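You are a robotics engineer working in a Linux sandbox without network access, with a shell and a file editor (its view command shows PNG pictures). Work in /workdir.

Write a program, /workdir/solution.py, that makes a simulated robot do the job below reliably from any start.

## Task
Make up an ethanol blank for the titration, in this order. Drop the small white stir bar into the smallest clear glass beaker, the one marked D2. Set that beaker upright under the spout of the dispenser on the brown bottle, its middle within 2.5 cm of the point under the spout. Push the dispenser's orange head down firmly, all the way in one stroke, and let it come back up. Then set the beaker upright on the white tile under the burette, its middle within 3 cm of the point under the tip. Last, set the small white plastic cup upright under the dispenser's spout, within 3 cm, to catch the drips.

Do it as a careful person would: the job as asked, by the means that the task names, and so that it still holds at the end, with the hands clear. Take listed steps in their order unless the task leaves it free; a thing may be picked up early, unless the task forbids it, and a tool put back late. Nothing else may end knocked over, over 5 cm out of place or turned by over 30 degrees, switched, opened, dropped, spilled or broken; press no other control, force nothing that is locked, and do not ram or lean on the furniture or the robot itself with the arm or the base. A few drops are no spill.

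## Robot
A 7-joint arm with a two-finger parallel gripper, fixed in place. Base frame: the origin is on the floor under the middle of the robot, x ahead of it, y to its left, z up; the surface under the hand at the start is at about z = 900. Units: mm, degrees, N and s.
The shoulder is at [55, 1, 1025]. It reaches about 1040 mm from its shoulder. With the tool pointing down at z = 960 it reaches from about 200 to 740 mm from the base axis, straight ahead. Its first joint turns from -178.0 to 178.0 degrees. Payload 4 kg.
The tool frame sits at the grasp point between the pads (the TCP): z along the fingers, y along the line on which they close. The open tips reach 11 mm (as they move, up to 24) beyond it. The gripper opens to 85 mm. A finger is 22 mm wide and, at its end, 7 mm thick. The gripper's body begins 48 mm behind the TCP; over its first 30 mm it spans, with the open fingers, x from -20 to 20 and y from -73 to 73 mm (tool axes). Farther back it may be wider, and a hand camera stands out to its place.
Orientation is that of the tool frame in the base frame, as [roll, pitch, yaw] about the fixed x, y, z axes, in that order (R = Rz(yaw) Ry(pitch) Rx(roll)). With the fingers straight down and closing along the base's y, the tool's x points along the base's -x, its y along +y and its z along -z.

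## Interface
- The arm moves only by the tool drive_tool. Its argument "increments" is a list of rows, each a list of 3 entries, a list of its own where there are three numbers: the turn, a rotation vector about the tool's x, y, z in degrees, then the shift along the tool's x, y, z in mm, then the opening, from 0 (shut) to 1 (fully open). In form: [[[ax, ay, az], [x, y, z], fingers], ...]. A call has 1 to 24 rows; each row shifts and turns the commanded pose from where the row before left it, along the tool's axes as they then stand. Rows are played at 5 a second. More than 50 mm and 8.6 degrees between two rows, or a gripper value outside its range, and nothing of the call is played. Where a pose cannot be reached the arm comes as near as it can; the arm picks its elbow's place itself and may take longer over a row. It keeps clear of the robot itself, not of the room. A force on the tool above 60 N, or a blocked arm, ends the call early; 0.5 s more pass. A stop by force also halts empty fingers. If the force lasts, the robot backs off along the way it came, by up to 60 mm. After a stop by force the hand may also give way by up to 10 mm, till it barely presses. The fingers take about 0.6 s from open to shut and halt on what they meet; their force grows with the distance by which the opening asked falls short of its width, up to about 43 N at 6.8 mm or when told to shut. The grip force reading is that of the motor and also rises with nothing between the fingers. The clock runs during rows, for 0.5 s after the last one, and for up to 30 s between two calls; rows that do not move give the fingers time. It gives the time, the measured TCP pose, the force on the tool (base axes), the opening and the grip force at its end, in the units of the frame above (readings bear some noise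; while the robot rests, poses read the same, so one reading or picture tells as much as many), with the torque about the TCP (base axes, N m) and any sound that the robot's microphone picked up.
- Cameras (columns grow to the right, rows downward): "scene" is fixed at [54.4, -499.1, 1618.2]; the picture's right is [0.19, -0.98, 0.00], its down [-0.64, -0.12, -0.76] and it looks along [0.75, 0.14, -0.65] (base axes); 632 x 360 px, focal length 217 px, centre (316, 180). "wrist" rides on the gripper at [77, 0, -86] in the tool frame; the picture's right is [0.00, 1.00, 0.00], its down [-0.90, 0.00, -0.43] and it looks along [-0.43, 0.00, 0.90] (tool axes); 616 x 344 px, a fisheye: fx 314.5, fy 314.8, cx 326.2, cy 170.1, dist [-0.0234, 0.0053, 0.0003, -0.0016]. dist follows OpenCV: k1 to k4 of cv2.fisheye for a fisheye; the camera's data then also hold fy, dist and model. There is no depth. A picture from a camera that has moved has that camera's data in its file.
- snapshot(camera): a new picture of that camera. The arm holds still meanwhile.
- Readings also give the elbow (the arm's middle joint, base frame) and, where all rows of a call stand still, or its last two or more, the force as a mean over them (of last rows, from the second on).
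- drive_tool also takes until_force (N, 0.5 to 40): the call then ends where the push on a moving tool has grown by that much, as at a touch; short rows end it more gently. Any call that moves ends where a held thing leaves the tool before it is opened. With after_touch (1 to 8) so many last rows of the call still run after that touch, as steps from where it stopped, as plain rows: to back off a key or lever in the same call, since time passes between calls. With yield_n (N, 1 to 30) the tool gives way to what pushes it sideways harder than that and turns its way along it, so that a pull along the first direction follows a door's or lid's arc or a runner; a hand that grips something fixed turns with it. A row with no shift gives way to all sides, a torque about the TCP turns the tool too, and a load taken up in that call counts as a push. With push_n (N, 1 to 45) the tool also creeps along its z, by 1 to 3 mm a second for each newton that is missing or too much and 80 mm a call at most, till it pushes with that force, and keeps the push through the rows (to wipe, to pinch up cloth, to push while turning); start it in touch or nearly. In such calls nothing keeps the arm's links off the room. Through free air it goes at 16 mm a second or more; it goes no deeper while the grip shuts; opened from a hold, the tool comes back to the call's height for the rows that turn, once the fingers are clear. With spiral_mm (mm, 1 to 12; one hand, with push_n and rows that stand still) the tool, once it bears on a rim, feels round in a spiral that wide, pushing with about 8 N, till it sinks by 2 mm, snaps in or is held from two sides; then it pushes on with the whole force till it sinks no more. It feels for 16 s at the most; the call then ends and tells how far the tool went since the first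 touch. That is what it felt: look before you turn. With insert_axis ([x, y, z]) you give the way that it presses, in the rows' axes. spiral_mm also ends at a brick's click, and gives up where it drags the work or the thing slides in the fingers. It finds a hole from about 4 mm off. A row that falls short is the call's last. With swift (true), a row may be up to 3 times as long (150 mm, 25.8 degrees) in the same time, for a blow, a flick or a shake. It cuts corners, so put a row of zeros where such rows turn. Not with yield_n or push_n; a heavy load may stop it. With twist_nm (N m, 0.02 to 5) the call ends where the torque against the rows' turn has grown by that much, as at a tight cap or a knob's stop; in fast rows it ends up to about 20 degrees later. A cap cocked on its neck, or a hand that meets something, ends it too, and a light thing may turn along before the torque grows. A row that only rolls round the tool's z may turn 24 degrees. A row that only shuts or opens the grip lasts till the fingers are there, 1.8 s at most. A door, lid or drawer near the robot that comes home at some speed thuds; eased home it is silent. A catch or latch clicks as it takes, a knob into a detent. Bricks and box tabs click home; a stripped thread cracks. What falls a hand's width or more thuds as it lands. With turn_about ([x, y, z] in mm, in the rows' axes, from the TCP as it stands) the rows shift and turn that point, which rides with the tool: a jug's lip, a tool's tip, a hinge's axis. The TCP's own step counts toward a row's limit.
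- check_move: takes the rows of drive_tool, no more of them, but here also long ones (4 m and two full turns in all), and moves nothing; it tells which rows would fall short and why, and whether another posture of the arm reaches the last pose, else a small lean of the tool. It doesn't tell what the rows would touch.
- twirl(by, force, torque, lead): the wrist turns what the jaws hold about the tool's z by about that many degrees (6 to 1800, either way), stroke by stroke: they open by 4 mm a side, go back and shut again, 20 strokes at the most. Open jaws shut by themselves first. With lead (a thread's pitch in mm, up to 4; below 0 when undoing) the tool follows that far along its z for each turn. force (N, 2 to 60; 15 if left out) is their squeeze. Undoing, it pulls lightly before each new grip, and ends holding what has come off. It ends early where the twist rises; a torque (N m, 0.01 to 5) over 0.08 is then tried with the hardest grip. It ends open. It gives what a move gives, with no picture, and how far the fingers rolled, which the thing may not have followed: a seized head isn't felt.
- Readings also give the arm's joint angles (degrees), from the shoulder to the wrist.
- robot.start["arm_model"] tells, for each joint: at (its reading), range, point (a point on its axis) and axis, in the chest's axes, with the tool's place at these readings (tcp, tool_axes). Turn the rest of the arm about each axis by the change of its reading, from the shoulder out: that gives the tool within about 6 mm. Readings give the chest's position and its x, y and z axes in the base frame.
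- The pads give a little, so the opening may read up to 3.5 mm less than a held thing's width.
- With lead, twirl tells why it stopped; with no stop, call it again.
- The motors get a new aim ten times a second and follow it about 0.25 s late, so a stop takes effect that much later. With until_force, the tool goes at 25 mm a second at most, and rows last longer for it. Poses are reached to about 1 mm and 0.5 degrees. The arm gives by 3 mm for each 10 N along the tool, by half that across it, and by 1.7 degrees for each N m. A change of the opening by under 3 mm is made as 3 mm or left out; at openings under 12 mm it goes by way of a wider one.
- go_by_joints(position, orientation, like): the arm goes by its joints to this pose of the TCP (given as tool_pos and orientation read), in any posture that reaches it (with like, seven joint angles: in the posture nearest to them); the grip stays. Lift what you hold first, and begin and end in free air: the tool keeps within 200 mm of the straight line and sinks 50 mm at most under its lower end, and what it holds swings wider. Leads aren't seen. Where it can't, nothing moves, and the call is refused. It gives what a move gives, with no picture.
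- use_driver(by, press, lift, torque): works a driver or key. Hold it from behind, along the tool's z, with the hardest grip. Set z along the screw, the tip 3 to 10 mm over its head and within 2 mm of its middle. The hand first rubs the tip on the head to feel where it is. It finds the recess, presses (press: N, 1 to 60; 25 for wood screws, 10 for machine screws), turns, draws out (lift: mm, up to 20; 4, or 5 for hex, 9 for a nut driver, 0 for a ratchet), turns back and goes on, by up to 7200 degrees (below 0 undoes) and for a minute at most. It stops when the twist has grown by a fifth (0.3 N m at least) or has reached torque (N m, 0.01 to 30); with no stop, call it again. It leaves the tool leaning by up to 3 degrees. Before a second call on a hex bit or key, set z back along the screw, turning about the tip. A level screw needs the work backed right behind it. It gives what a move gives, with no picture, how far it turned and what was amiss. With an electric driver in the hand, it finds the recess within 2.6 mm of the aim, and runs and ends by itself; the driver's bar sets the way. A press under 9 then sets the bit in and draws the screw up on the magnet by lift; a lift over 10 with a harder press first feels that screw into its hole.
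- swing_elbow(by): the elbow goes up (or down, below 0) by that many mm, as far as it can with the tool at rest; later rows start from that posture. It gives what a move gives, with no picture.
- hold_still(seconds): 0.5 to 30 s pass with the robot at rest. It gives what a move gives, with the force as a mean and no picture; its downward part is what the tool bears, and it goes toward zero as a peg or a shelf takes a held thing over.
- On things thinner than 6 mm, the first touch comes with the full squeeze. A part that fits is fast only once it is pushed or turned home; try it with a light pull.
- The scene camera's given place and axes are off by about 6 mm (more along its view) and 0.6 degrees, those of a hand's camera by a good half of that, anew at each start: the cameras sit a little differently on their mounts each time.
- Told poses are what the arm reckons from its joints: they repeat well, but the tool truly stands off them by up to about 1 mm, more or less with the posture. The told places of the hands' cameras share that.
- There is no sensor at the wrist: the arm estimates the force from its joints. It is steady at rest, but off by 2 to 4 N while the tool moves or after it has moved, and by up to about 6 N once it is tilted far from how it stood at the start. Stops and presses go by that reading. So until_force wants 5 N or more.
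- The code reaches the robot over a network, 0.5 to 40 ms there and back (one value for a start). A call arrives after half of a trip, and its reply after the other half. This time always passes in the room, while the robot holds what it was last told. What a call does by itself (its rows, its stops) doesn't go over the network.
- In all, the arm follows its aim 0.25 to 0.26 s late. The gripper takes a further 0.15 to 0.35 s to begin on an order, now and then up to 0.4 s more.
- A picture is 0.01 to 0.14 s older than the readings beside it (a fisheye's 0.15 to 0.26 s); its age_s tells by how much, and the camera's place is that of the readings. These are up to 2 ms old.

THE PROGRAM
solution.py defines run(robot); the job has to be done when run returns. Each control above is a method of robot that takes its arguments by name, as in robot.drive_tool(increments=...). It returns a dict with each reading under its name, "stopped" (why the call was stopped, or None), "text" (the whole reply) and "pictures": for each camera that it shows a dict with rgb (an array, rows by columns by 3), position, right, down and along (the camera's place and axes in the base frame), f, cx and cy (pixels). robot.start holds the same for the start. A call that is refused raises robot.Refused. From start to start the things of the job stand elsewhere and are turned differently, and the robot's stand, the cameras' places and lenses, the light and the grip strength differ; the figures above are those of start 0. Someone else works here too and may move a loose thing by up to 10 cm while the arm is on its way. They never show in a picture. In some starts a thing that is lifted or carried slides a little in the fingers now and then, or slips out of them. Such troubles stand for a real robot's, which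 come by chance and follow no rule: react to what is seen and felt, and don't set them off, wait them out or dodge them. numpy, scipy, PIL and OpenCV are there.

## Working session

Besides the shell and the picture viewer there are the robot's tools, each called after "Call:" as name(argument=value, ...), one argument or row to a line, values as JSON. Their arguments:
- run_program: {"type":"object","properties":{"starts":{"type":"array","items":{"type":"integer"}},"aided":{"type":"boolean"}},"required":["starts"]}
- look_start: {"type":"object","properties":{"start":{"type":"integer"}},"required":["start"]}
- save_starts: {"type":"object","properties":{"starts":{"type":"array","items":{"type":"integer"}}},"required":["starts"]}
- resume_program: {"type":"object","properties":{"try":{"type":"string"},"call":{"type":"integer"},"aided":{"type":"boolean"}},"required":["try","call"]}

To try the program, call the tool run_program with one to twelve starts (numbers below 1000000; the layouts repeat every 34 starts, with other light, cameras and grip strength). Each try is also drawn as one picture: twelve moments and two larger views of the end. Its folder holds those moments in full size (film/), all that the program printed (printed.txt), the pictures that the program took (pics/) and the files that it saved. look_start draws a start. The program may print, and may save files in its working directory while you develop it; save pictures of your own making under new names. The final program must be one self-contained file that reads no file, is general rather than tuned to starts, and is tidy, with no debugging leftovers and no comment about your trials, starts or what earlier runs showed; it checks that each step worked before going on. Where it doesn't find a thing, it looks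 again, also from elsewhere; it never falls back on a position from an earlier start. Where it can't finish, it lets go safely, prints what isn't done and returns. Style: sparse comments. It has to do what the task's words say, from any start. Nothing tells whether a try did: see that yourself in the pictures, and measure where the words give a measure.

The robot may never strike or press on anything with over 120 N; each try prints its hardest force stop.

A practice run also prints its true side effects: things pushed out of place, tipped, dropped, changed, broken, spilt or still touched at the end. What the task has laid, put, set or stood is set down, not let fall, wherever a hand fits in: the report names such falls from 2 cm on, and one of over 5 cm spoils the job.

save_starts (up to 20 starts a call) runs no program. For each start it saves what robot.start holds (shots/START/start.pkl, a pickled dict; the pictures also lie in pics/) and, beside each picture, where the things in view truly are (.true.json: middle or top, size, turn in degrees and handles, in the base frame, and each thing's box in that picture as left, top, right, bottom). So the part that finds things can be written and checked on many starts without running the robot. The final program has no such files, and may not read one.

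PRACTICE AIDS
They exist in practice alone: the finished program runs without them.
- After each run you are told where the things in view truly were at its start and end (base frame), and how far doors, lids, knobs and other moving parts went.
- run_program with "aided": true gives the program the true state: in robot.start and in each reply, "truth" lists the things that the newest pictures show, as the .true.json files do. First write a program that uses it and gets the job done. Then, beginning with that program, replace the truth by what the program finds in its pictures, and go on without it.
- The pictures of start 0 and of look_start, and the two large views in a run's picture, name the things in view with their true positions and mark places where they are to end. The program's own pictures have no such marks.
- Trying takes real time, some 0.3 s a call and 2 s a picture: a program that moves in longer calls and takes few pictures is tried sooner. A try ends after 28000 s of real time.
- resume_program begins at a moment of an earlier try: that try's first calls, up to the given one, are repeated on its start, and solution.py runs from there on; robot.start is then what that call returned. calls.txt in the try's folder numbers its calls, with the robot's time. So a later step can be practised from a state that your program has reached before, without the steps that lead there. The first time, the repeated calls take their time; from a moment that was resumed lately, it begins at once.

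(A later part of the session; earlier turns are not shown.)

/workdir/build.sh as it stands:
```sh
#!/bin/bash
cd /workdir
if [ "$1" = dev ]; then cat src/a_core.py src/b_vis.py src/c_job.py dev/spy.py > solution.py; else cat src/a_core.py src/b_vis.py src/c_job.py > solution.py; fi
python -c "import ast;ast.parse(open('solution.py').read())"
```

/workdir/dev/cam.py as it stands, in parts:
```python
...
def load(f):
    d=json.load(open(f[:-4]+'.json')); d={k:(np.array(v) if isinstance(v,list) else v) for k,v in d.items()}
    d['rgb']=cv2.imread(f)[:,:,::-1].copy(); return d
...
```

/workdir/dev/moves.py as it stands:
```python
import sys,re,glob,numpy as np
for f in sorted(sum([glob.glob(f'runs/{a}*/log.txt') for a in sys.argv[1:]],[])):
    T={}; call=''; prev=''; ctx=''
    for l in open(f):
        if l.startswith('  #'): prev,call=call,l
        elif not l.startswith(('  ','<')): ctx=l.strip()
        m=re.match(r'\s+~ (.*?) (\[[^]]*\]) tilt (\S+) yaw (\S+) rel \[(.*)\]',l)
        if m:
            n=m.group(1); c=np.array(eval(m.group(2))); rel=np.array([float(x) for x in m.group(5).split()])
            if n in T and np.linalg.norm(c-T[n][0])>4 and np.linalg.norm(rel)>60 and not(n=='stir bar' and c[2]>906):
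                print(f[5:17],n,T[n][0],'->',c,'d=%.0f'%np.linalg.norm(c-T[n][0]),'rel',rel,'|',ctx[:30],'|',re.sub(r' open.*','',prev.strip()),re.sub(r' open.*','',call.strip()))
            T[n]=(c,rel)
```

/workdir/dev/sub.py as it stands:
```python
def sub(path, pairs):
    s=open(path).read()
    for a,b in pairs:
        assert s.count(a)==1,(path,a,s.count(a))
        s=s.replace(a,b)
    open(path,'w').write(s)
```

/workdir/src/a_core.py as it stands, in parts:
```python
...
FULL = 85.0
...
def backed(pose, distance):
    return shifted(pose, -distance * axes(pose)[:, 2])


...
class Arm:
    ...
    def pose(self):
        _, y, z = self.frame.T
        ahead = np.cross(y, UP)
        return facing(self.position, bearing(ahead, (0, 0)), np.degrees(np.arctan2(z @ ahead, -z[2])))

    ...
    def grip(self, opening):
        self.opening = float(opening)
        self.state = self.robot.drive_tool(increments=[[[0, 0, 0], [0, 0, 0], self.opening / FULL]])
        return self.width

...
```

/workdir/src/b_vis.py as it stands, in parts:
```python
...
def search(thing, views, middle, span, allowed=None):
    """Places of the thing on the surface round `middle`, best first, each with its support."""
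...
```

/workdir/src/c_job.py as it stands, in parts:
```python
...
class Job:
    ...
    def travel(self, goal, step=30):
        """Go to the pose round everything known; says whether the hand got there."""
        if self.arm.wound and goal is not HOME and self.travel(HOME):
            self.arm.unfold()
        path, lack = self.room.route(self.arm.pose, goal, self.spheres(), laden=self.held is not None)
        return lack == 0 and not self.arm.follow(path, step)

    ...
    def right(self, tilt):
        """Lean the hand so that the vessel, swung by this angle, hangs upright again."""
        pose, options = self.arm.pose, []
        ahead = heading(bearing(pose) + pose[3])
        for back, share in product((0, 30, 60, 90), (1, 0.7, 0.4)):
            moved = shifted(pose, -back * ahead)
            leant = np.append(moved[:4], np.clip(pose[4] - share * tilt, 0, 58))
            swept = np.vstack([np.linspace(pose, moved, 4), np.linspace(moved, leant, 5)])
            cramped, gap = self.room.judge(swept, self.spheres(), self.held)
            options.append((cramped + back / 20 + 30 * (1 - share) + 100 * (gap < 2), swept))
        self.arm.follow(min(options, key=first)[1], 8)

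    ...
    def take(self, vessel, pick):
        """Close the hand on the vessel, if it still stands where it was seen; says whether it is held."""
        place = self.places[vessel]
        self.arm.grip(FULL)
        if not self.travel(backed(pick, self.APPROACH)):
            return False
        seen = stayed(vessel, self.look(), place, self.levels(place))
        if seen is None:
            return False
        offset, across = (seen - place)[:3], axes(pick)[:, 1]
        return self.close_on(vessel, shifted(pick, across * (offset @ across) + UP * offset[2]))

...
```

View /workdir/dev/m.png

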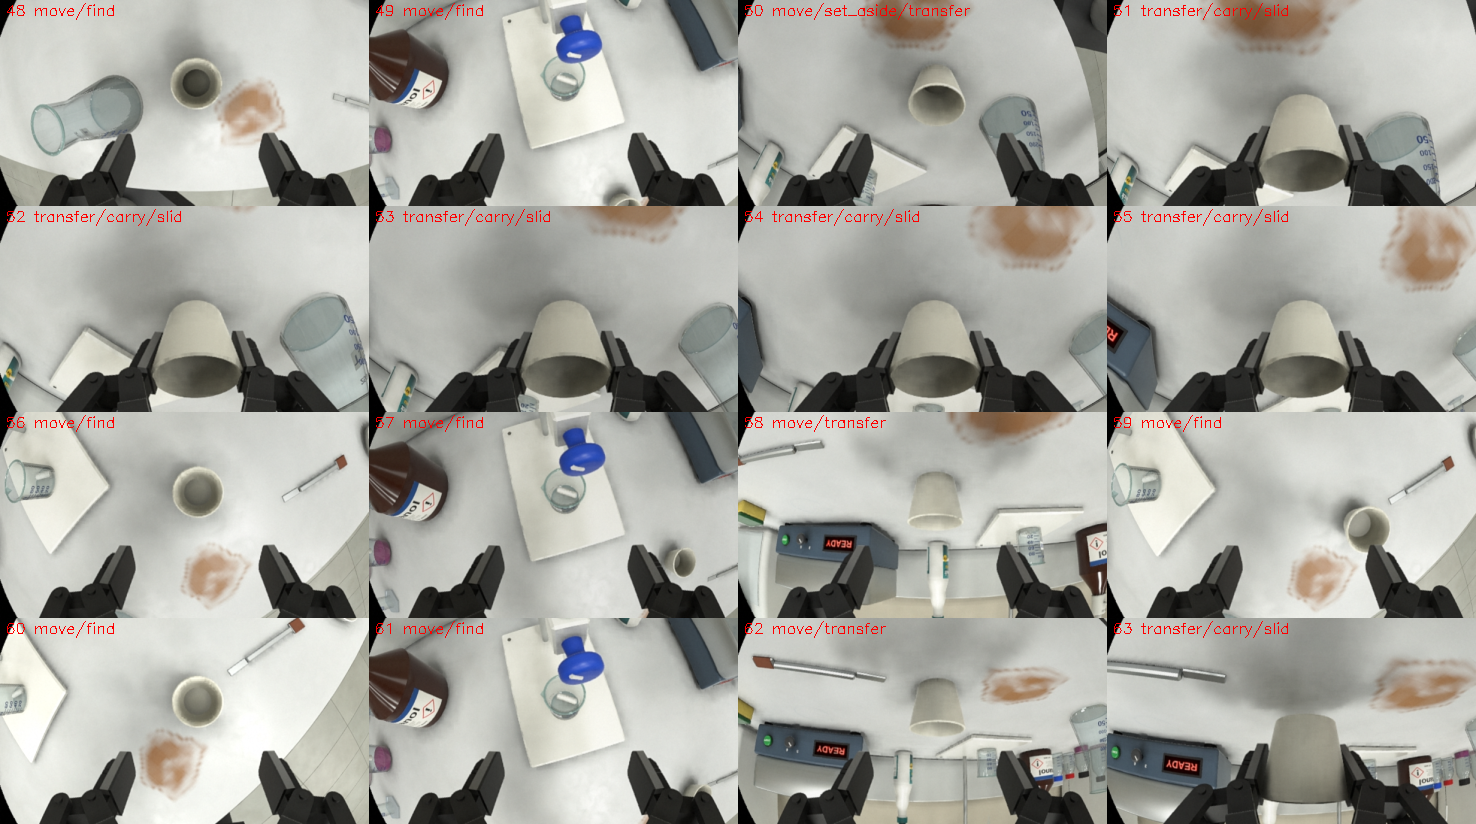

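```bash
cd /workdir && cat > dev/v36.py <<'E'
import re,glob,numpy as np
R=[]
for f in sorted(glob.glob('runs/01[2-9]*/log.txt')+glob.glob('runs/02[0145]*/log.txt')):
    inc=False
    for l in open(f):
        if re.match(r'[> ]*carry ',l): inc=True; Q=[]
        m=re.search(r' q \[([^\]]*)\]',l)
        if inc and m: Q.append(eval(m.group(1)))
        if inc and 'withdraw' in l:
            inc=False; Q=np.array(Q); R.append((np.abs(Q[:,0]).max(),np.abs(Q[:,2]).max(),np.abs(Q[:,4]).max(),np.abs(Q[:,6]).max(),f.split('/')[1],Q[0].tolist(),Q[-1].tolist()))
print(len(R))
for k in range(4):
    for r in sorted(R,key=lambda r:-r[k])[:5]: print(k,*r)
E
python dev/v36.py; python -c "
import pickle,glob
s=pickle.load(open(glob.glob('/workdir/shots/*/start.pkl')[0],'rb')); print([j['range'] for j in s['arm_model']['joints']] if 'joints' in s['arm_model'] else s['arm_model'])" | cut -c1-600
```

```text
233
0 164 131 108 55 021_start52 [164, -22, 117, 137, 100, 55, 48] [132, -31, 131, 127, 108, 53, 49]
0 115 25 94 74 025_start80 [-115, 30, 5, 103, -56, 62, -57] [-63, 29, -25, 116, -94, 12, -55]
0 94 19 60 61 025_start79 [94, 15, 10, 130, 16, 77, 17] [63, 26, 19, 118, 60, 41, 56]
0 93 42 44 69 019_start30 [93, 43, 38, 86, 18, 84, 57] [85, 35, 42, 111, 44, 40, 66]
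0 93 6 37 70 019_start30 [93, 24, 6, 103, 18, 77, 35] [89, 27, -1, 102, 37, 57, 68]
1 164 131 108 55 021_start52 [164, -22, 117, 137, 100, 55, 48] [132, -31, 131, 127, 108, 53, 49]
1 76 63 98 68 025_start78 [76, 18, 45, 133, 85, 27, 48] [-4, 23, 8, 124, 97, 33, 43]
1 77 62 97 69 017_start10 [77, 17, 46, 133, 84, 27, 49] [0, 23, 14, 125, 97, 30, 42]
1 75 62 99 67 020_start44 [75, 17, 44, 133, 84, 27, 48] [18, 26, 37, 125, 99, 20, 39]
1 53 61 90 59 019_start28 [-46, 13, 58, 140, -34, 78, -12] [20, 25, 27, 123, -90, 45, -53]
2 93 36 132 41 024_start60 [93, 14, 25, 134, 106, 26, 41] [48, 25, 24, 123, 132, 17, 22]
2 89 34 130 42 021_start60 [89, 14, 19, 134, 104, 27, 42] [47, 25, 22, 123, 130, 18, 24]
2 78 14 129 46 017_start1 [78, 15, -2, 131, 105, 31, 46] [49, 17, 9, 136, 129, 27, 25]
2 76 13 128 46 024_start69 [76, 15, -3, 131, 105, 31, 46] [48, 18, 8, 135, 128, 27, 26]
2 18 25 123 63 020_start41 [18, 35, -25, 98, -44, 58, -63] [14, 26, -10, 120, -122, 20, -35]
3 16 40 64 85 018_start16 [14, 29, 34, 109, 59, 29, 74] [-14, 36, 40, 104, 49, 25, 81]
3 84 52 42 84 025_start80 [-48, 23, 52, 106, -36, 66, -64] [-84, 34, 15, 84, -26, 64, -83]
3 28 26 104 81 019_start31 [28, 19, 16, 121, 88, 28, 58] [2, 35, 24, 102, 68, 22, 74]
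3 74 60 66 80 018_start16 [74, 19, 59, 135, 66, 33, 53] [22, 37, 49, 112, 52, 18, 76]
3 74 57 44 80 020_start46 [-45, 24, 57, 107, -38, 68, -62] [-74, 34, 27, 86, -33, 66, -78]
{'at': [-23.78, 29.28, -67.2, 69.3, 26.98, 97.56, 143.18], 'range': [[-175.0, 175.0], [-126.0, 126.0], [-175.0, 175.0], [2.0, 145.0], [-175.0, 175.0], [-117.0, 117.0], [-175.0, 175.0]], 'point': [[60.0, 0.0, -128.4], [57.8, -4.9, 0.0], [149.4, -52.2, 183.5], [239.9, -89.4, 369.9], [401.9, 38.3, 400.0], [486.1, 101.2, 413.9], [485.8, 101.4, 246.5]], 'axis': [[0.0, 0.0, 1.0], [0.4032, 0.9151, 0.0], [-0.4476, 0.1972, -0.8722], [-0.5797, 0.6788, 0.4509], [-0.7952, -0.5921, -0.131], [-0.5973, 0.802, 0.0013], [0.0012, -0.0007, 1.0]], 'slides': [False, False, False, False, False, False, False], 'tcp'
```

```bash
cd /workdir && cat > /tmp/e.py <<'E'
import sys; sys.path.insert(0,'dev')
from sub import sub
sub('src/c_job.py',[('''        place = self.places[vessel]
        self.arm.grip(FULL)
        if not self.travel(backed(pick, self.APPROACH)):
            return False
''','''        place, approach = self.places[vessel], backed(pick, self.APPROACH)
        self.arm.grip(FULL)
        if not self.travel(approach) or (self.arm.wound and not self.travel(approach)):
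            return False
'''),('np.clip(pose[4] - share * tilt, 0, 58)','np.clip(pose[4] - share * tilt, min(pose[4], 0), 58)'),
('''        """Go to the pose round everything known; says whether the hand got there."""''','''        """Go to the pose round everything known, unwinding the arm first; says whether the hand got there."""''')])
E
python /tmp/e.py; ./build.sh dev; awk 'length>120' src/*.py
```

```text
(no output)
```

Call:
run_program(
  starts=[84,85,86,87,88,89,90,91,92,93,94,95],
  aided=true,
)

```text
start 84: the program ran to its end; ended at 291 s after 233 calls; force stops 0; side effects: none; picture: runs/026_start84/film.png
truly, at the start (base frame, mm): stir bar middle [511.0, 14.0, 905.0], turned -57.0 degrees; beaker middle [445.0, -59.0, 936.0], turned -66.0 degrees; dispenser filling spot top [541.0, -301.0, 900.0], turned -135.0 degrees; dispenser piston middle [636.0, -396.0, 1207.0], slid to -0.0 (shut 0.0, open 25.0); burette tile top [354.0, -523.0, 912.0], turned -135.0 degrees; sample cup middle [371.0, -208.0, 923.0], turned 45.0 degrees; measuring cylinder middle [629.0, -78.0, 1000.0], turned -135.0 degrees; conical flask middle [219.0, -290.0, 970.0], turned -135.0 degrees; bottle cap middle [707.0, -184.0, 1021.0], turned -135.0 degrees; media bottle middle [707.0, -184.0, 965.0], turned -135.0 degrees; bottle cap middle [792.0, -71.0, 1059.0], turned -135.0 degrees
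truly, at the end (base frame, mm): stir bar middle [363.0, -530.0, 921.0], turned -117.0 degrees; beaker middle [356.0, -525.0, 948.0], turned -117.0 degrees; dispenser filling spot top [541.0, -301.0, 900.0], turned -135.0 degrees; dispenser piston middle [636.0, -396.0, 1207.0], slid to -0.0 (shut 0.0, open 25.0); burette tile top [354.0, -523.0, 912.0], turned -135.0 degrees; sample cup middle [544.0, -301.0, 923.0], turned 44.0 degrees; measuring cylinder middle [629.0, -78.0, 1000.0], turned -135.0 degrees; conical flask middle [219.0, -290.0, 970.0], turned -135.0 degrees; bottle cap middle [707.0, -184.0, 1021.0], turned -135.0 degrees
truly, parts that move: dispenser piston slides from 0 (shut) to 25 (open) mm: -0 at the start, -0 to 25 on the way, -0 at the end; burette stopcock turns from 0 (shut) to 90 (open) degrees: -0 at the start, -0 to -0 on the way, -0 at the end; fume hood light switch turns from 0 (shut) to 90 (open) degrees: -0 at the start, -0 to -0 on the way, -0 at the end; fume hood fan switch turns from 0 (shut) to 90 (open) degrees: -0 at the start, -0 to -0 on the way, -0 at the end; titration top drawer slides from 0 (shut) to 380 (open) mm: 0 at the start, 0 to 0 on the way, 0 at the end; titration second drawer slides from 0 (shut) to 380 (open) mm: 0 at the start, 0 to 0 on the way, 0 at the end; spray bottle trigger turns from 0 (shut) to 20 (open) degrees: -0 at the start, -0 to -0 on the way, -0 at the end
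Done. | pics 60 calls 233 wall 340

start 85: the program ran to its end; ended at 301 s after 239 calls; force stops 0; side effects: none; picture: runs/026_start85/film.png
truly, at the start (base frame, mm): stir bar middle [446.0, 84.0, 905.0], turned 13.0 degrees; beaker middle [349.0, 33.0, 936.0], turned -74.0 degrees; dispenser filling spot top [576.0, -194.0, 900.0], turned -135.0 degrees; dispenser piston middle [672.0, -290.0, 1207.0], slid to -0.0 (shut 0.0, open 25.0); burette tile top [389.0, -417.0, 912.0], turned -135.0 degrees; sample cup middle [269.0, -79.0, 923.0], turned -35.0 degrees; measuring cylinder middle [665.0, 28.0, 1000.0], turned -135.0 degrees; bottle cap middle [742.0, -78.0, 1021.0], turned -135.0 degrees; bottle cap middle [827.0, 35.0, 1059.0], turned -135.0 degrees; media bottle middle [742.0, -78.0, 965.0], turned -135.0 degrees; media bottle middle [827.0, 35.0, 984.0], turned -135.0 degrees; conical flask middle [255.0, -184.0, 970.0], turned -135.0 degrees; bottle-top dispenser middle [646.0, -265.0, 1030.0], turned -135.0 degrees
truly, at the end (base frame, mm): stir bar middle [394.0, -412.0, 921.0], turned -55.0 degrees; beaker middle [389.0, -416.0, 948.0], turned -135.0 degrees; dispenser filling spot top [576.0, -194.0, 900.0], turned -135.0 degrees; dispenser piston middle [672.0, -290.0, 1207.0], slid to -0.0 (shut 0.0, open 25.0); burette tile top [389.0, -417.0, 912.0], turned -135.0 degrees; sample cup middle [578.0, -194.0, 923.0], turned -15.0 degrees; conical flask middle [255.0, -184.0, 970.0], turned -135.0 degrees; measuring cylinder middle [665.0, 28.0, 1000.0], turned -135.0 degrees; burette stopcock middle [370.0, -398.0, 1137.0], turned to -0.0 degrees (shut 0.0, open 90.0); bottle cap middle [742.0, -78.0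, 1021.0], turned -135.0 degrees
truly, parts that move: dispenser piston slides from 0 (shut) to 25 (open) mm: -0 at the start, -0 to 25 on the way, -0 at the end; burette stopcock turns from 0 (shut) to 90 (open) degrees: -0 at the start, -0 to -0 on the way, -0 at the end; fume hood light switch turns from 0 (shut) to 90 (open) degrees: -0 at the start, -0 to -0 on the way, -0 at the end; fume hood fan switch turns from 0 (shut) to 90 (open) degrees: -0 at the start, -0 to -0 on the way, -0 at the end; titration top drawer slides from 0 (shut) to 380 (open) mm: 0 at the start, 0 to 0 on the way, 0 at the end; titration second drawer slides from 0 (shut) to 380 (open) mm: 0 at the start, 0 to 0 on the way, 0 at the end; spray bottle trigger turns from 0 (shut) to 20 (open) degrees: -0 at the start, -0 to -0 on the way, -0 at the end
Done. | pics 63 calls 239 wall 364

start 86: the program ran to its end; ended at 324 s after 249 calls; force stops 0; side effects: none; picture: runs/026_start86/film.png
truly, at the start (base frame, mm): stir bar middle [264.0, -95.0, 905.0], turned 180.0 degrees; beaker middle [498.0, 119.0, 936.0], turned 109.0 degrees; dispenser filling spot top [541.0, -230.0, 900.0], turned -135.0 degrees; dispenser piston middle [636.0, -325.0, 1207.0], slid to -0.0 (shut 0.0, open 25.0); burette tile top [354.0, -453.0, 912.0], turned -135.0 degrees; sample cup middle [359.0, 28.0, 923.0], turned 147.0 degrees; measuring cylinder middle [629.0, -7.0, 1000.0], turned -135.0 degrees; bottle cap middle [707.0, -113.0, 1021.0], turned -135.0 degrees; media bottle middle [707.0, -113.0, 965.0], turned -135.0 degrees; bottle-top dispenser middle [611.0, -300.0, 1030.0], turned -135.0 degrees; bottle cap middle [792.0, 0.0, 1059.0], turned -135.0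 degrees; conical flask middle [219.0, -219.0, 970.0], turned -135.0 degrees; burette stopcock middle [335.0, -434.0, 1137.0], turned to -0.0 degrees (shut 0.0, open 90.0); bottle cap middle [813.0, -219.0, 1021.0], turned -135.0 degrees; media bottle middle [792.0, 0.0, 984.0], turned -135.0 degrees; media bottle middle [813.0, -219.0, 965.0], turned -135.0 degrees
truly, at the end (base frame, mm): stir bar middle [352.0, -458.0, 921.0], turned 145.0 degrees; beaker middle [355.0, -453.0, 948.0], turned 39.0 degrees; dispenser filling spot top [541.0, -230.0, 900.0], turned -135.0 degrees; dispenser piston middle [636.0, -325.0, 1207.0], slid to -0.0 (shut 0.0, open 25.0); burette tile top [354.0, -453.0, 912.0], turned -135.0 degrees; sample cup middle [543.0, -230.0, 923.0], turned 117.0 degrees; conical flask middle [219.0, -219.0, 970.0], turned -135.0 degrees; measuring cylinder middle [629.0, -7.0, 1000.0], turned -135.0 degrees; bottle cap middle [707.0, -113.0, 1021.0], turned -135.0 degrees
truly, parts that move: dispenser piston slides from 0 (shut) to 25 (open) mm: -0 at the start, -0 to 25 on the way, -0 at the end; burette stopcock turns from 0 (shut) to 90 (open) degrees: -0 at the start, -0 to -0 on the way, -0 at the end; fume hood light switch turns from 0 (shut) to 90 (open) degrees: -0 at the start, -0 to -0 on the way, -0 at the end; fume hood fan switch turns from 0 (shut) to 90 (open) degrees: -0 at the start, -0 to -0 on the way, -0 at the end; titration top drawer slides from 0 (shut) to 380 (open) mm: 0 at the start, 0 to 0 on the way, 0 at the end; titration second drawer slides from 0 (shut) to 380 (open) mm: 0 at the start, 0 to 0 on the way, 0 at the end; spray bottle trigger turns from 0 (shut) to 20 (open) degrees: -0 at the start, -0 to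 -0 on the way, -0 at the end
Done. | pics 62 calls 249 wall 389

start 87: the program ran to its end; ended at 298 s after 239 calls; force stops 0; side effects: none; picture: runs/026_start87/film.png
truly, at the start (base frame, mm): stir bar middle [618.0, 105.0, 905.0], turned 43.0 degrees; beaker middle [496.0, 69.0, 936.0], turned -165.0 degrees; dispenser filling spot top [612.0, -230.0, 900.0], turned -135.0 degrees; dispenser piston middle [707.0, -325.0, 1207.0], slid to -0.0 (shut 0.0, open 25.0); burette tile top [424.0, -453.0, 912.0], turned -135.0 degrees; sample cup middle [362.0, -11.0, 923.0], turned -107.0 degrees; measuring cylinder middle [700.0, -7.0, 1000.0], turned -135.0 degrees; conical flask middle [290.0, -219.0, 970.0], turned -135.0 degrees; bottle cap middle [778.0, -113.0, 1021.0], turned -135.0 degrees; media bottle middle [778.0, -113.0, 965.0], turned -135.0 degrees; bottle-top dispenser middle [682.0, -300.0, 1030.0], turned -135.0 degrees; burette stopcock middle [405.0, -434.0, 1137.0], turned to -0.0 degrees (shut 0.0, open 90.0); bottle cap middle [863.0, 0.0, 1059.0], turned -135.0 degrees; media bottle middle [863.0, 0.0, 984.0], turned -135.0 degrees; bottle cap middle [884.0, -219.0, 1021.0], turned -135.0 degrees
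truly, at the end (base frame, mm): stir bar middle [421.0, -458.0, 921.0], turned -17.0 degrees; beaker middle [425.0, -453.0, 948.0], turned 136.0 degrees; dispenser filling spot top [612.0, -230.0, 900.0], turned -135.0 degrees; dispenser piston middle [707.0, -325.0, 1207.0], slid to -0.0 (shut 0.0, open 25.0); burette tile top [424.0, -453.0, 912.0], turned -135.0 degrees; sample cup middle [610.0, -230.0, 923.0], turned -126.0 degrees; conical flask middle [290.0, -219.0, 970.0], turned -135.0 degrees; measuring cylinder middle [700.0, -7.0, 1000.0], turned -135.0 degrees
truly, parts that move: dispenser piston slides from 0 (shut) to 25 (open) mm: -0 at the start, -0 to 25 on the way, -0 at the end; burette stopcock turns from 0 (shut) to 90 (open) degrees: -0 at the start, -0 to -0 on the way, -0 at the end; fume hood light switch turns from 0 (shut) to 90 (open) degrees: -0 at the start, -0 to -0 on the way, -0 at the end; fume hood fan switch turns from 0 (shut) to 90 (open) degrees: -0 at the start, -0 to -0 on the way, -0 at the end; titration top drawer slides from 0 (shut) to 380 (open) mm: 0 at the start, 0 to 0 on the way, 0 at the end; titration second drawer slides from 0 (shut) to 380 (open) mm: 0 at the start, 0 to 0 on the way, 0 at the end; spray bottle trigger turns from 0 (shut) to 20 (open) degrees: -0 at the start, -0 to -0 on the way, -0 at the end
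Done. | pics 62 calls 239 wall 354

start 88: the program ran to its end; ended at 302 s after 245 calls; force stops 0; side effects: none; picture: runs/026_start88/film.png
truly, at the start (base frame, mm): stir bar middle [579.0, 77.0, 905.0], turned -20.0 degrees; beaker middle [356.0, 35.0, 936.0], turned 171.0 degrees; dispenser filling spot top [541.0, -230.0, 900.0], turned -135.0 degrees; dispenser piston middle [636.0, -325.0, 1207.0], slid to -0.0 (shut 0.0, open 25.0); burette tile top [354.0, -453.0, 912.0], turned -135.0 degrees; sample cup middle [402.0, -48.0, 923.0], turned 25.0 degrees; measuring cylinder middle [629.0, -7.0, 1000.0], turned -135.0 degrees; bottle cap middle [792.0, 0.0, 1059.0], turned -135.0 degrees; media bottle middle [707.0, -113.0, 965.0], turned -135.0 degrees; media bottle middle [792.0, 0.0, 984.0], turned -135.0 degrees; fume hood light switch middle [619.0, 484.0, 1260.0], turned to -0.0 degrees (shut 0.0, open 90.0)
truly, at the end (base frame, mm): stir bar middle [357.0, -453.0, 921.0], turned -94.0 degrees; beaker middle [353.0, -453.0, 948.0], turned 120.0 degrees; dispenser filling spot top [541.0, -230.0, 900.0], turned -135.0 degrees; dispenser piston middle [636.0, -325.0, 1207.0], slid to -0.0 (shut 0.0, open 25.0); burette tile top [354.0, -453.0, 912.0], turned -135.0 degrees; sample cup middle [539.0, -230.0, 923.0], turned 5.0 degrees; conical flask middle [219.0, -219.0, 970.0], turned -135.0 degrees; measuring cylinder middle [629.0, -7.0, 1000.0], turned -135.0 degrees; bottle cap middle [707.0, -113.0, 1021.0], turned -135.0 degrees; burette stopcock middle [335.0, -434.0, 1137.0], turned to -0.0 degrees (shut 0.0, open 90.0)
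truly, parts that move: dispenser piston slides from 0 (shut) to 25 (open) mm: -0 at the start, -0 to 25 on the way, -0 at the end; fume hood light switch turns from 0 (shut) to 90 (open) degrees: -0 at the start, -0 to -0 on the way, -0 at the end; burette stopcock turns from 0 (shut) to 90 (open) degrees: -0 at the start, -0 to -0 on the way, -0 at the end; fume hood fan switch turns from 0 (shut) to 90 (open) degrees: -0 at the start, -0 to -0 on the way, -0 at the end; titration top drawer slides from 0 (shut) to 380 (open) mm: 0 at the start, 0 to 0 on the way, 0 at the end; titration second drawer slides from 0 (shut) to 380 (open) mm: 0 at the start, 0 to 0 on the way, 0 at the end; spray bottle trigger turns from 0 (shut) to 20 (open) degrees: -0 at the start, -0 to -0 on the way, -0 at the end
Done. | pics 64 calls 245 wall 426

start 89: the program ran to its end; ended at 303 s after 239 calls; force stops 0; side effects: none; picture: runs/026_start89/film.png
truly, at the start (base frame, mm): stir bar middle [369.0, 327.0, 905.0], turned -20.0 degrees; beaker middle [259.0, 219.0, 936.0], turned -64.0 degrees; dispenser filling spot top [545.0, 220.0, 900.0], turned -90.0 degrees; dispenser piston middle [680.0, 220.0, 1207.0], slid to -0.0 (shut 0.0, open 25.0); burette tile top [570.0, -70.0, 912.0], turned -90.0 degrees; sample cup middle [215.0, 40.0, 923.0], turned 55.0 degrees; burette stopcock middle [543.0, -70.0, 1137.0], turned to -0.0 degrees (shut 0.0, open 90.0); conical flask middle [310.0, 0.0, 970.0], turned -90.0 degrees; bottle-top dispenser middle [644.0, 220.0, 1030.0], turned -90.0 degrees; spoon spatula middle [310.0, -400.0, 903.0], turned 170.0 degrees
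truly, at the end (base frame, mm): stir bar middle [576.0, -66.0, 921.0], turned -53.0 degrees; beaker middle [572.0, -69.0, 948.0], turned -87.0 degrees; dispenser filling spot top [545.0, 220.0, 900.0], turned -90.0 degrees; dispenser piston middle [680.0, 220.0, 1207.0], slid to -0.0 (shut 0.0, open 25.0); burette tile top [570.0, -70.0, 912.0], turned -90.0 degrees; sample cup middle [544.0, 221.0, 923.0], turned 82.0 degrees; burette stopcock middle [543.0, -70.0, 1137.0], turned to -0.0 degrees (shut 0.0, open 90.0); conical flask middle [310.0, 0.0, 970.0], turned -90.0 degrees
truly, parts that move: dispenser piston slides from 0 (shut) to 25 (open) mm: -0 at the start, -0 to 25 on the way, -0 at the end; burette stopcock turns from 0 (shut) to 90 (open) degrees: -0 at the start, -0 to -0 on the way, -0 at the end; titration top drawer slides from 0 (shut) to 380 (open) mm: 0 at the start, 0 to 0 on the way, 0 at the end; spray bottle trigger turns from 0 (shut) to 20 (open) degrees: -0 at the start, -0 to -0 on the way, -0 at the end
Done. | pics 62 calls 239 wall 363

start 90: the program ran to its end; ended at 295 s after 232 calls; force stops 0; side effects: none; picture: runs/026_start90/film.png
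truly, at the start (base frame, mm): stir bar middle [339.0, 208.0, 905.0], turned 166.0 degrees; beaker middle [251.0, 279.0, 936.0], turned 152.0 degrees; dispenser filling spot top [545.0, 220.0, 900.0], turned -90.0 degrees; dispenser piston middle [680.0, 220.0, 1207.0], slid to -0.0 (shut 0.0, open 25.0); burette tile top [570.0, -70.0, 912.0], turned -90.0 degrees; sample cup middle [237.0, 134.0, 923.0], turned -159.0 degrees; burette stopcock middle [543.0, -70.0, 1137.0], turned to -0.0 degrees (shut 0.0, open 90.0); conical flask middle [310.0, 0.0, 970.0], turned -90.0 degrees; bottle-top dispenser middle [644.0, 220.0, 1030.0], turned -90.0 degrees; spoon spatula middle [310.0, -400.0, 903.0], turned 170.0 degrees
truly, at the end (base frame, mm): stir bar middle [561.0, -72.0, 921.0], turned 97.0 degrees; beaker middle [569.0, -69.0, 948.0], turned 63.0 degrees; dispenser filling spot top [545.0, 220.0, 900.0], turned -90.0 degrees; dispenser piston middle [680.0, 220.0, 1207.0], slid to -0.0 (shut 0.0, open 25.0); burette tile top [570.0, -70.0, 912.0], turned -90.0 degrees; sample cup middle [542.0, 218.0, 923.0], turned -139.0 degrees; burette stopcock middle [543.0, -70.0, 1137.0], turned to -0.0 degrees (shut 0.0, open 90.0); conical flask middle [310.0, 0.0, 970.0], turned -90.0 degrees
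truly, parts that move: dispenser piston slides from 0 (shut) to 25 (open) mm: -0 at the start, -0 to 25 on the way, -0 at the end; burette stopcock turns from 0 (shut) to 90 (open) degrees: -0 at the start, -0 to -0 on the way, -0 at the end; titration second drawer slides from 0 (shut) to 380 (open) mm: 0 at the start, 0 to 0 on the way, 0 at the end; spray bottle trigger turns from 0 (shut) to 20 (open) degrees: -0 at the start, -0 to -0 on the way, -0 at the end; titration top drawer slides from 0 (shut) to 380 (open) mm: 0 at the start, 0 to 0 on the way, 0 at the end
Done. | pics 61 calls 232 wall 370

start 91: the program ran to its end; ended at 297 s after 232 calls; force stops 0; side effects: none; picture: runs/026_start91/film.png
truly, at the start (base frame, mm): stir bar middle [367.0, 561.0, 905.0], turned 6.0 degrees; beaker middle [248.0, 252.0, 936.0], turned -146.0 degrees; dispenser filling spot top [545.0, 220.0, 900.0], turned -90.0 degrees; dispenser piston middle [680.0, 220.0, 1207.0], slid to -0.0 (shut 0.0, open 25.0); burette tile top [570.0, -70.0, 912.0], turned -90.0 degrees; sample cup middle [330.0, 102.0, 923.0], turned 134.0 degrees; burette stopcock middle [543.0, -70.0, 1137.0], turned to -0.0 degrees (shut 0.0, open 90.0); conical flask middle [310.0, 0.0, 970.0], turned -90.0 degrees; bottle-top dispenser middle [644.0, 220.0, 1030.0], turned -90.0 degrees
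truly, at the end (base frame, mm): stir bar middle [571.0, -73.0, 921.0], turned -140.0 degrees; beaker middle [570.0, -70.0, 948.0], turned 82.0 degrees; dispenser filling spot top [545.0, 220.0, 900.0], turned -90.0 degrees; dispenser piston middle [680.0, 220.0, 1207.0], slid to -0.0 (shut 0.0, open 25.0); burette tile top [570.0, -70.0, 912.0], turned -90.0 degrees; sample cup middle [546.0, 218.0, 923.0], turned -175.0 degrees; burette stopcock middle [543.0, -70.0, 1137.0], turned to -0.0 degrees (shut 0.0, open 90.0); conical flask middle [310.0, 0.0, 970.0], turned -90.0 degrees
truly, parts that move: dispenser piston slides from 0 (shut) to 25 (open) mm: -0 at the start, -0 to 25 on the way, -0 at the end; burette stopcock turns from 0 (shut) to 90 (open) degrees: -0 at the start, -0 to -0 on the way, -0 at the end; titration top drawer slides from 0 (shut) to 380 (open) mm: 0 at the start, 0 to 0 on the way, 0 at the end; spray bottle trigger turns from 0 (shut) to 20 (open) degrees: -0 at the start, -0 to -0 on the way, -0 at the end
Done. | pics 61 calls 232 wall 394

start 92: the program ran to its end; ended at 292 s after 231 calls; force stops 0; side effects: none; picture: runs/026_start92/film.png
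truly, at the start (base frame, mm): stir bar middle [344.0, 138.0, 905.0], turned 130.0 degrees; beaker middle [343.0, 249.0, 936.0], turned 172.0 degrees; dispenser filling spot top [545.0, 170.0, 900.0], turned -90.0 degrees; dispenser piston middle [680.0, 170.0, 1207.0], slid to -0.0 (shut 0.0, open 25.0); burette tile top [570.0, -120.0, 912.0], turned -90.0 degrees; sample cup middle [267.0, 156.0, 923.0], turned 121.0 degrees; burette stopcock middle [543.0, -120.0, 1137.0], turned to -0.0 degrees (shut 0.0, open 90.0); conical flask middle [310.0, -50.0, 970.0], turned -90.0 degrees; bottle-top dispenser middle [644.0, 170.0, 1030.0], turned -90.0 degrees; spray bottle middle [760.0, -310.0, 1035.0], turned -180.0 degrees; spray bottle trigger middle [797.0, -310.0, 1125.0], turned to -0.0 degrees (shut 0.0, open 20.0)
truly, at the end (base frame, mm): stir bar middle [563.0, -123.0, 921.0], turned 149.0 degrees; beaker middle [568.0, -121.0, 948.0], turned 153.0 degrees; dispenser filling spot top [545.0, 170.0, 900.0], turned -90.0 degrees; dispenser piston middle [680.0, 170.0, 1207.0], slid to -0.0 (shut 0.0, open 25.0); burette tile top [570.0, -120.0, 912.0], turned -90.0 degrees; sample cup middle [545.0, 170.0, 923.0], turned 144.0 degrees; burette stopcock middle [543.0, -120.0, 1137.0], turned to -0.0 degrees (shut 0.0, open 90.0); conical flask middle [310.0, -50.0, 970.0], turned -90.0 degrees; bottle-top dispenser middle [644.0, 170.0, 1030.0], turned -90.0 degrees
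truly, parts that move: dispenser piston slides from 0 (shut) to 25 (open) mm: -0 at the start, -0 to 25 on the way, -0 at the end; burette stopcock turns from 0 (shut) to 90 (open) degrees: -0 at the start, -0 to -0 on the way, -0 at the end; spray bottle trigger turns from 0 (shut) to 20 (open) degrees: -0 at the start, -0 to -0 on the way, -0 at the end; titration top drawer slides from 0 (shut) to 380 (open) mm: 0 at the start, 0 to 0 on the way, 0 at the end
Done. | pics 60 calls 231 wall 383

start 93: the program ran to its end; ended at 292 s after 230 calls; force stops 0; side effects: none; picture: runs/026_start93/film.png
truly, at the start (base frame, mm): stir bar middle [605.0, 163.0, 905.0], turned -10.0 degrees; beaker middle [401.0, -186.0, 936.0], turned -92.0 degrees; dispenser filling spot top [541.0, -301.0, 900.0], turned -135.0 degrees; dispenser piston middle [636.0, -396.0, 1207.0], slid to -0.0 (shut 0.0, open 25.0); burette tile top [354.0, -523.0, 912.0], turned -135.0 degrees; sample cup middle [387.0, 8.0, 923.0], turned -88.0 degrees; measuring cylinder middle [629.0, -78.0, 1000.0], turned -135.0 degrees; conical flask middle [219.0, -290.0, 970.0], turned -135.0 degrees; bottle cap middle [707.0, -184.0, 1021.0], turned -135.0 degrees; media bottle middle [707.0, -184.0, 965.0], turned -135.0 degrees; bottle cap middle [792.0, -71.0, 1059.0], turned -135.0 degrees
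truly, at the end (base frame, mm): stir bar middle [360.0, -523.0, 921.0], turned -59.0 degrees; beaker middle [356.0, -525.0, 948.0], turned -92.0 degrees; dispenser filling spot top [541.0, -301.0, 900.0], turned -135.0 degrees; dispenser piston middle [636.0, -396.0, 1207.0], slid to -0.0 (shut 0.0, open 25.0); burette tile top [354.0, -523.0, 912.0], turned -135.0 degrees; sample cup middle [540.0, -301.0, 923.0], turned -119.0 degrees; measuring cylinder middle [629.0, -78.0, 1000.0], turned -135.0 degrees; conical flask middle [219.0, -290.0, 970.0], turned -135.0 degrees; bottle cap middle [707.0, -184.0, 1021.0], turned -135.0 degrees
truly, parts that move: dispenser piston slides from 0 (shut) to 25 (open) mm: -0 at the start, -0 to 25 on the way, -0 at the end; burette stopcock turns from 0 (shut) to 90 (open) degrees: -0 at the start, -0 to -0 on the way, -0 at the end; fume hood light switch turns from 0 (shut) to 90 (open) degrees: -0 at the start, -0 to -0 on the way, -0 at the end; fume hood fan switch turns from 0 (shut) to 90 (open) degrees: -0 at the start, -0 to -0 on the way, -0 at the end; titration top drawer slides from 0 (shut) to 380 (open) mm: 0 at the start, 0 to 0 on the way, 0 at the end; spray bottle trigger turns from 0 (shut) to 20 (open) degrees: -0 at the start, -0 to -0 on the way, -0 at the end; titration second drawer slides from 0 (shut) to 380 (open) mm: 0 at the start, 0 to 0 on the way, 0 at the end
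Done. | pics 58 calls 230 wall 348

start 94: the program ran to its end; ended at 332 s after 257 calls; force stops 0; side effects: none; picture: runs/026_start94/film.png
truly, at the start (base frame, mm): stir bar middle [418.0, 183.0, 905.0], turned 73.0 degrees; beaker middle [347.0, 376.0, 936.0], turned -34.0 degrees; dispenser filling spot top [595.0, 170.0, 900.0], turned -90.0 degrees; dispenser piston middle [730.0, 170.0, 1207.0], slid to -0.0 (shut 0.0, open 25.0); burette tile top [620.0, -120.0, 912.0], turned -90.0 degrees; sample cup middle [294.0, 131.0, 923.0], turned 114.0 degrees; conical flask middle [360.0, -50.0, 970.0], turned -90.0 degrees; burette stopcock middle [593.0, -120.0, 1137.0], turned to -0.0 degrees (shut 0.0, open 90.0); bottle-top dispenser middle [694.0, 170.0, 1030.0], turned -90.0 degrees
truly, at the end (base frame, mm): stir bar middle [630.0, -127.0, 921.0], turned 42.0 degrees; beaker middle [623.0, -119.0, 948.0], turned -95.0 degrees; dispenser filling spot top [595.0, 170.0, 900.0], turned -90.0 degrees; dispenser piston middle [730.0, 170.0, 1207.0], slid to -0.0 (shut 0.0, open 25.0); burette tile top [620.0, -120.0, 912.0], turned -90.0 degrees; sample cup middle [599.0, 172.0, 923.0], turned 122.0 degrees; conical flask middle [360.0, -50.0, 970.0], turned -90.0 degrees; burette stopcock middle [593.0, -120.0, 1137.0], turned to -0.0 degrees (shut 0.0, open 90.0)
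truly, parts that move: dispenser piston slides from 0 (shut) to 25 (open) mm: -0 at the start, -0 to 25 on the way, -0 at the end; burette stopcock turns from 0 (shut) to 90 (open) degrees: -0 at the start, -0 to -0 on the way, -0 at the end; titration top drawer slides from 0 (shut) to 380 (open) mm: 0 at the start, 0 to 0 on the way, 0 at the end; titration second drawer slides from 0 (shut) to 380 (open) mm: 0 at the start, 0 to 0 on the way, 0 at the end; spray bottle trigger turns from 0 (shut) to 20 (open) degrees: -0 at the start, -0 to -0 on the way, -0 at the end
Done. | pics 65 calls 257 wall 383

start 95: the program ran to its end; ended at 313 s after 252 calls; force stops 0; side effects: none; picture: runs/026_start95/film.png
truly, at the start (base frame, mm): stir bar middle [283.0, 397.0, 905.0], turned -144.0 degrees; beaker middle [183.0, 203.0, 936.0], turned 99.0 degrees; dispenser filling spot top [495.0, 170.0, 900.0], turned -90.0 degrees; dispenser piston middle [630.0, 170.0, 1207.0], slid to -0.0 (shut 0.0, open 25.0); burette tile top [520.0, -120.0, 912.0], turned -90.0 degrees; sample cup middle [286.0, 283.0, 923.0], turned 127.0 degrees; burette stopcock middle [493.0, -120.0, 1137.0], turned to -0.0 degrees (shut 0.0, open 90.0); conical flask middle [260.0, -50.0, 970.0], turned -90.0 degrees; bottle-top dispenser middle [594.0, 170.0, 1030.0], turned -90.0 degrees; bottle cap middle [530.0, 370.0, 1021.0], turned -90.0 degrees; measuring cylinder middle [400.0, 390.0, 1000.0], turned -90.0 degrees
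truly, at the end (base frame, mm): stir bar middle [528.0, -124.0, 921.0], turned -126.0 degrees; beaker middle [521.0, -119.0, 948.0], turned 110.0 degrees; dispenser filling spot top [495.0, 170.0, 900.0], turned -90.0 degrees; dispenser piston middle [630.0, 170.0, 1207.0], slid to -0.0 (shut 0.0, open 25.0); burette tile top [520.0, -120.0, 912.0], turned -90.0 degrees; sample cup middle [494.0, 173.0, 923.0], turned 108.0 degrees; burette stopcock middle [493.0, -120.0, 1137.0], turned to -0.0 degrees (shut 0.0, open 90.0); conical flask middle [260.0, -50.0, 970.0], turned -90.0 degrees; bottle-top dispenser middle [594.0, 170.0, 1030.0], turned -90.0 degrees
truly, parts that move: dispenser piston slides from 0 (shut) to 25 (open) mm: -0 at the start, -0 to 25 on the way, -0 at the end; burette stopcock turns from 0 (shut) to 90 (open) degrees: -0 at the start, -0 to -0 on the way, -0 at the end; spray bottle trigger turns from 0 (shut) to 20 (open) degrees: -0 at the start, -0 to -0 on the way, -0 at the end; titration top drawer slides from 0 (shut) to 380 (open) mm: 0 at the start, 0 to 0 on the way, 0 at the end; titration second drawer slides from 0 (shut) to 380 (open) mm: 0 at the start, 0 to 0 on the way, 0 at the end
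Done. | pics 66 calls 252 wall 399
```

```bash
cd /workdir; python dev/sum.py 026 | cut -c1-260; python dev/moves.py 026 | cut -c1-200; python dev/margins.py 026 | tail -20 | cut -c1-200
```

```text
026_start84 Done. | pics 59 q1 -37 91 q3 -27 78 sw 2
026_start85 Done. | pics 62 q1 -38 94 q3 -32 54 sw 1
026_start86 Done. | pics 61 q1 -51 168 q3 -36 139 sw 3
      #114 unfold
026_start87 Done. | pics 61 q1 -51 73 q3 -40 91 sw 2
026_start88 Done. | pics 63 q1 -50 55 q3 -32 70 sw 1
026_start89 Done. | pics 61 q1 -30 82 q3 -52 41 sw 1
026_start90 Done. | pics 60 q1 -31 67 q3 -37 41 sw 1
026_start91 Done. | pics 60 q1 -30 92 q3 -26 60 sw 1
026_start92 Done. | pics 59 q1 -31 83 q3 -36 41 sw 1
026_start93 Done. | pics 57 q1 -48 56 q3 -28 62 sw 2
026_start94 Done. | pics 64 q1 -30 121 q3 -26 72 sw 4
      #109 short:"row 1 (row 1: the arm would meet the robot's body; short by 7.0 mm
      #111 short:"row 1 (row 1: the arm would meet the robot's body; short by 6.0 mm
      #112 travel False
026_start95 Done. | pics 65 q1 -30 92 q3 -61 58 sw 1
      p52 not stayed
026_start88/ beaker [356.  35. 936.] -> [334. -17. 936.] d=56 rel [-202.  -89.  -82.] | > find stir bar | #66 drive_tool t=83.3 [312.9, 30.8, 1049.2] #69 drive_tool t=86.6 [536.3, 71.9, 1018.3]
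026_start95/ sample cup [286. 283. 923.] -> [250. 358. 923.] d=83 rel [ 21.  53. -68.] | > transfer cup [494.7, 170.5,  | #199 drive_tool t=249.4 [244.1, 279.2, 1013.0] #200 drive_tool t=251.5 [228.6,
026_start84/ depth 46 push 24 in [] {'beaker': 0.16, 'stir bar': 0.45, 'cup': 0.24}
026_start85/ depth 46 push 24 in [] {'beaker': 0.19, 'stir bar': 0.4, 'cup': 0.28}
026_start86/ depth 48 push 25 in [] {'beaker': 0.19, 'stir bar': 0.43, 'cup': 0.22}
026_start87/ depth 50 push 22 in [] {'beaker': 0.16, 'stir bar': 0.4, 'cup': 0.25}
026_start88/ depth 46 push 27 in [] {'beaker': 0.13, 'stir bar': 0.43, 'cup': 0.25}
026_start89/ depth 48 push 27 in [] {'beaker': 0.21, 'stir bar': 0.42, 'cup': 0.26}
026_start90/ depth 45 push 30 in [] {'beaker': 0.19, 'stir bar': 0.47, 'cup': 0.34}
026_start91/ depth 46 push 25 in [] {'beaker': 0.13, 'stir bar': 0.38, 'cup': 0.18}
026_start92/ depth 44 push 31 in [] {'beaker': 0.13, 'stir bar': 0.4, 'cup': 0.23}
026_start93/ depth 46 push 24 in [] {'beaker': 0.15, 'stir bar': 0.43, 'cup': 0.28}
026_start94/ depth 48 push 23 in [] {'beaker': 0.19, 'stir bar': 0.42, 'cup': 0.27}
026_start95/ depth 46 push 35 in [] {'beaker': 0.19, 'stir bar': 0.44, 'cup': 0.27}
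```

```bash
cd /workdir && awk '/^move beaker/{f=1} /^dispense/{exit} f' runs/026_start94/log.txt | grep -v "~\|pose_in\|slid\|  pic\|search" | cut -c1-200 | head -36; grep -A12 "^dispense" runs/026_start87/log.txt | cut -c1-140; cat dev/margins.py
```

```text
move beaker [600.2, 171.4, 900.0] 10
> find beaker
  #100 drive_tool t=126.6 [319.9, 341.3, 1049.5] open 85.1 0.1 F [-1.0, -1.4, 0.9] q [88, 4, 38, 106, -4, 52, 4]  
< < travel = True [0.0s]
< find = [348.9, 376.3, 900.0, 0.0] [0.2s]
> find cup
  #103 drive_tool t=130.2 [257.1, 109.0, 1036.7] open 85.1 0.0 F [-0.2, -0.2, 0.7] q [76, -30, 22, 130, 22, 63, -33]  
< < travel = True [0.0s]
< find = [296.0, 131.4, 900.0, 0.0] [0.2s]
> transfer beaker [600.2, 171.4, 900.0] 50
< < plan_move = ([346.9, 375.2, 946.9, 337.4, 50.0], arr) [0.1s]
  #106 drive_tool t=132.3 [257.2, 109.3, 1036.6] open 85.1 0.1 F [0.4, -0.4, 0.8] q [76, -30, 22, 130, 22, 63, -33]  [('mean force', [0.28, -0.4, 0.72])]
  #107 drive_tool t=134.7 [267.8, 186.6, 1026.0] open 85.1 0.0 F [0.8, -0.6, 1.7] q [121, -6, 72, 112, 9, 72, 40]  
  #108 drive_tool t=138.2 [279.8, 266.0, 1012.7] open 85.1 0.0 F [2.1, 0.9, 1.9] q [116, 11, 49, 111, 22, 64, 78]  
  #109 drive_tool t=139.0 [280.5, 268.7, 1012.1] open 85.1 0.0 F [1.6, 1.3, 1.2] q [116, 11, 49, 112, 23, 64, 78]  [('out of reach, approached as far as the arm can', "row 1 (row 1: the arm would meet
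  #110 swing_elbow t=139.8 [280.5, 268.8, 1012.1] open 85.1 0.0 F [1.6, 1.4, 1.2] q [116, 11, 49, 112, 23, 63, 78]  [('out of reach, approached as far as the arm can', 'row 1')]
  #111 drive_tool t=140.6 [280.5, 271.7, 1011.6] open 85.1 0.1 F [1.0, 0.1, 1.1] q [117, 11, 48, 113, 24, 63, 77]  [('out of reach, approached as far as the arm can', "row 1 (row 1: the arm would meet
  #112 swing_elbow t=141.4 [280.6, 271.5, 1011.7] open 85.1 0.1 F [0.8, 0.3, 1.3] q [117, 10, 48, 113, 24, 63, 77]  [('out of reach, approached as far as the arm can', 'row 1')]
< < travel = False [0.0s]
> find beaker
  #113 drive_tool t=143.7 [300.9, 305.6, 1030.3] open 85.1 0.0 F [0.9, 0.9, 1.6] q [94, 19, 54, 94, -11, 78, 67]  
  #114 drive_tool t=145.8 [322.1, 340.7, 1049.8] open 85.1 0.0 F [1.4, -1.3, 1.4] q [116, 7, 71, 106, -11, 53, 12]  
< < travel = True [0.0s]
< find = [347.9, 377.0, 900.0, 0.0] [0.2s]
> find cup
  #117 drive_tool t=149.5 [256.3, 108.9, 1035.3] open 85.1 0.1 F [1.1, -0.4, 2.1] q [89, -34, 26, 131, 28, 67, -45]  
  #118 swing_elbow t=151.6 [256.4, 108.8, 1036.1] open 85.1 0.1 F [0.8, -1.3, 1.9] q [50, -27, 11, 130, 10, 58, -15]  [('out of reach, approached as far as the arm can', 'row 1')]
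< < travel = True [0.0s]
< find = [296.0, 130.7, 900.0, 0.0] [0.2s]
> transfer beaker [600.2, 171.4, 900.0] 50
< < plan_move = ([345.6, 377.0, 946.9, 307.1, 50.0], arr) [0.6s]
  #121 drive_tool t=154.1 [256.3, 108.8, 1036.2] open 85.1 0.1 F [0.9, -1.5, 1.9] q [51, -27, 11, 130, 10, 58, -15]  [('mean force', [0.86, -1.43, 1.93])]
  #122 drive_tool t=156.8 [259.1, 186.7, 1019.1] open 85.1 0.2 F [1.3, 1.4, 1.4] q [69, -1, 23, 113, 3, 71, 36]  
  #123 drive_tool t=158.9 [261.1, 282.3, 1011.5] open 85.1 0.0 F [-0.1, 1.6, 2.1] q [84, 16, 12, 101, 21, 77, 56]  
  #124 drive_tool t=160.9 [280.6, 377.7, 1002.1] open 85.1 0.1 F [0.2, -0.1, 3.0] q [96, 21, 5, 113, 56, 64, 54]  
< < travel = True [0.5s]
dispense
> head_is_up
  #140 drive_tool t=173.7 [644.3, -227.0, 1247.5] open 85.0 0.1 F [0.4, 0.2, -3.0] q [52, 38, 91, 88, -1, 30, -40]  
  #141 swing_elbow t=177.1 [644.0, -226.7, 1247.5] open 85.0 0.0 F [-1.4, 0.4, -2.6] q [26, 18, 34, 88, 63, 47, -87]  [('out of reach, appro
< < travel = True [0.4s]
  pic 38 dispense/head_is_up
< head_is_up = True [0.5s]
  #144 drive_tool t=179.8 [644.2, -226.5, 1247.2] open 0.0 35.0 F [-1.4, 0.4, -2.5] q [26, 18, 34, 88, 63, 47, -87]  [('mean force', [-1.37,
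  #145 drive_tool t=182.4 [699.4, -320.3, 1288.5] open 0.0 35.1 F [0.1, 1.5, -1.1] q [-32, 30, -14, 39, 10, 67, -4]  
< travel = True [0.4s]
  #146 drive_tool t=183.6 [699.4, -318.9, 1270.0] open 0.0 34.8 F [0.1, 0.8, -1.5] q [-33, 28, -13, 45, 10, 62, -4]  
  #147 drive_tool t=185.1 [699.4, -318.4, 1220.5] open 0.0 33.9 F [0.5, -1.1, 20.2] q [-34, 25, -13, 62, 10, 46, -6]  
  #148 drive_tool t=187.6 [703.7, -320.5, 1286.4] open 0.0 34.9 F [0.9, 0.5, -2.3] q [-31, 30, -12, 39, 9, 66, -4]  
import sys,glob,re,numpy as np
out=[]
for f in sorted(sum([glob.glob(f'runs/{a}*/log.txt') for a in sys.argv[1:]],[])):
    L=open(f).read().splitlines()
    i=[k for k,l in enumerate(L) if l.startswith('dispense')]
    if not i: continue
    D=[]
    for l in L[i[0]:]:
        m=re.match(r'  #\d+ drive_tool t=\S+ (\[[^]]*\]) open (\S+) \S+ F (\[[^]]*\])',l)
        if m and float(m.group(2))<5: D.append((eval(m.group(1)),eval(m.group(3))))
        if l.startswith('move'): break
    a,b=D[-3],D[-2]
    i=[k for k,l in enumerate(L) if 'bar_is_in' in l and l.startswith('>')]
    sup=[re.search(r'= \(\(?(-?[\d.]+)?',l).group(1) for l in L[i[0]:i[0]+25] if 'search stir' in l][:3]
    # weakest accepted close look per thing
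    weak={}
    for k,l in enumerate(L):
        m=re.search(r'search (beaker|cup|stir bar) = \(\((-?[\d.]+)',l)
        if m and any('find =' in x for x in L[k+1:k+3]):
            nx=L[k+1]
            if 'find =' in nx:
                v=float(m.group(2)); p=re.search(r'search \w+ = \(\((-?[\d.]+)',L[k-1])
                if p: v=max(v,float(p.group(1)))
                weak[m.group(1)]=min(weak.get(m.group(1),9),v)
    sp=[re.search(r'find_spout = (.*) \[',l).group(1) for l in L if 'find_spout =' in l]
    print(f[5:17],'depth %.0f push %.0f'%(a[0][2]-b[0][2],b[1][2]-a[1][2]),'in',sup,weak)
```

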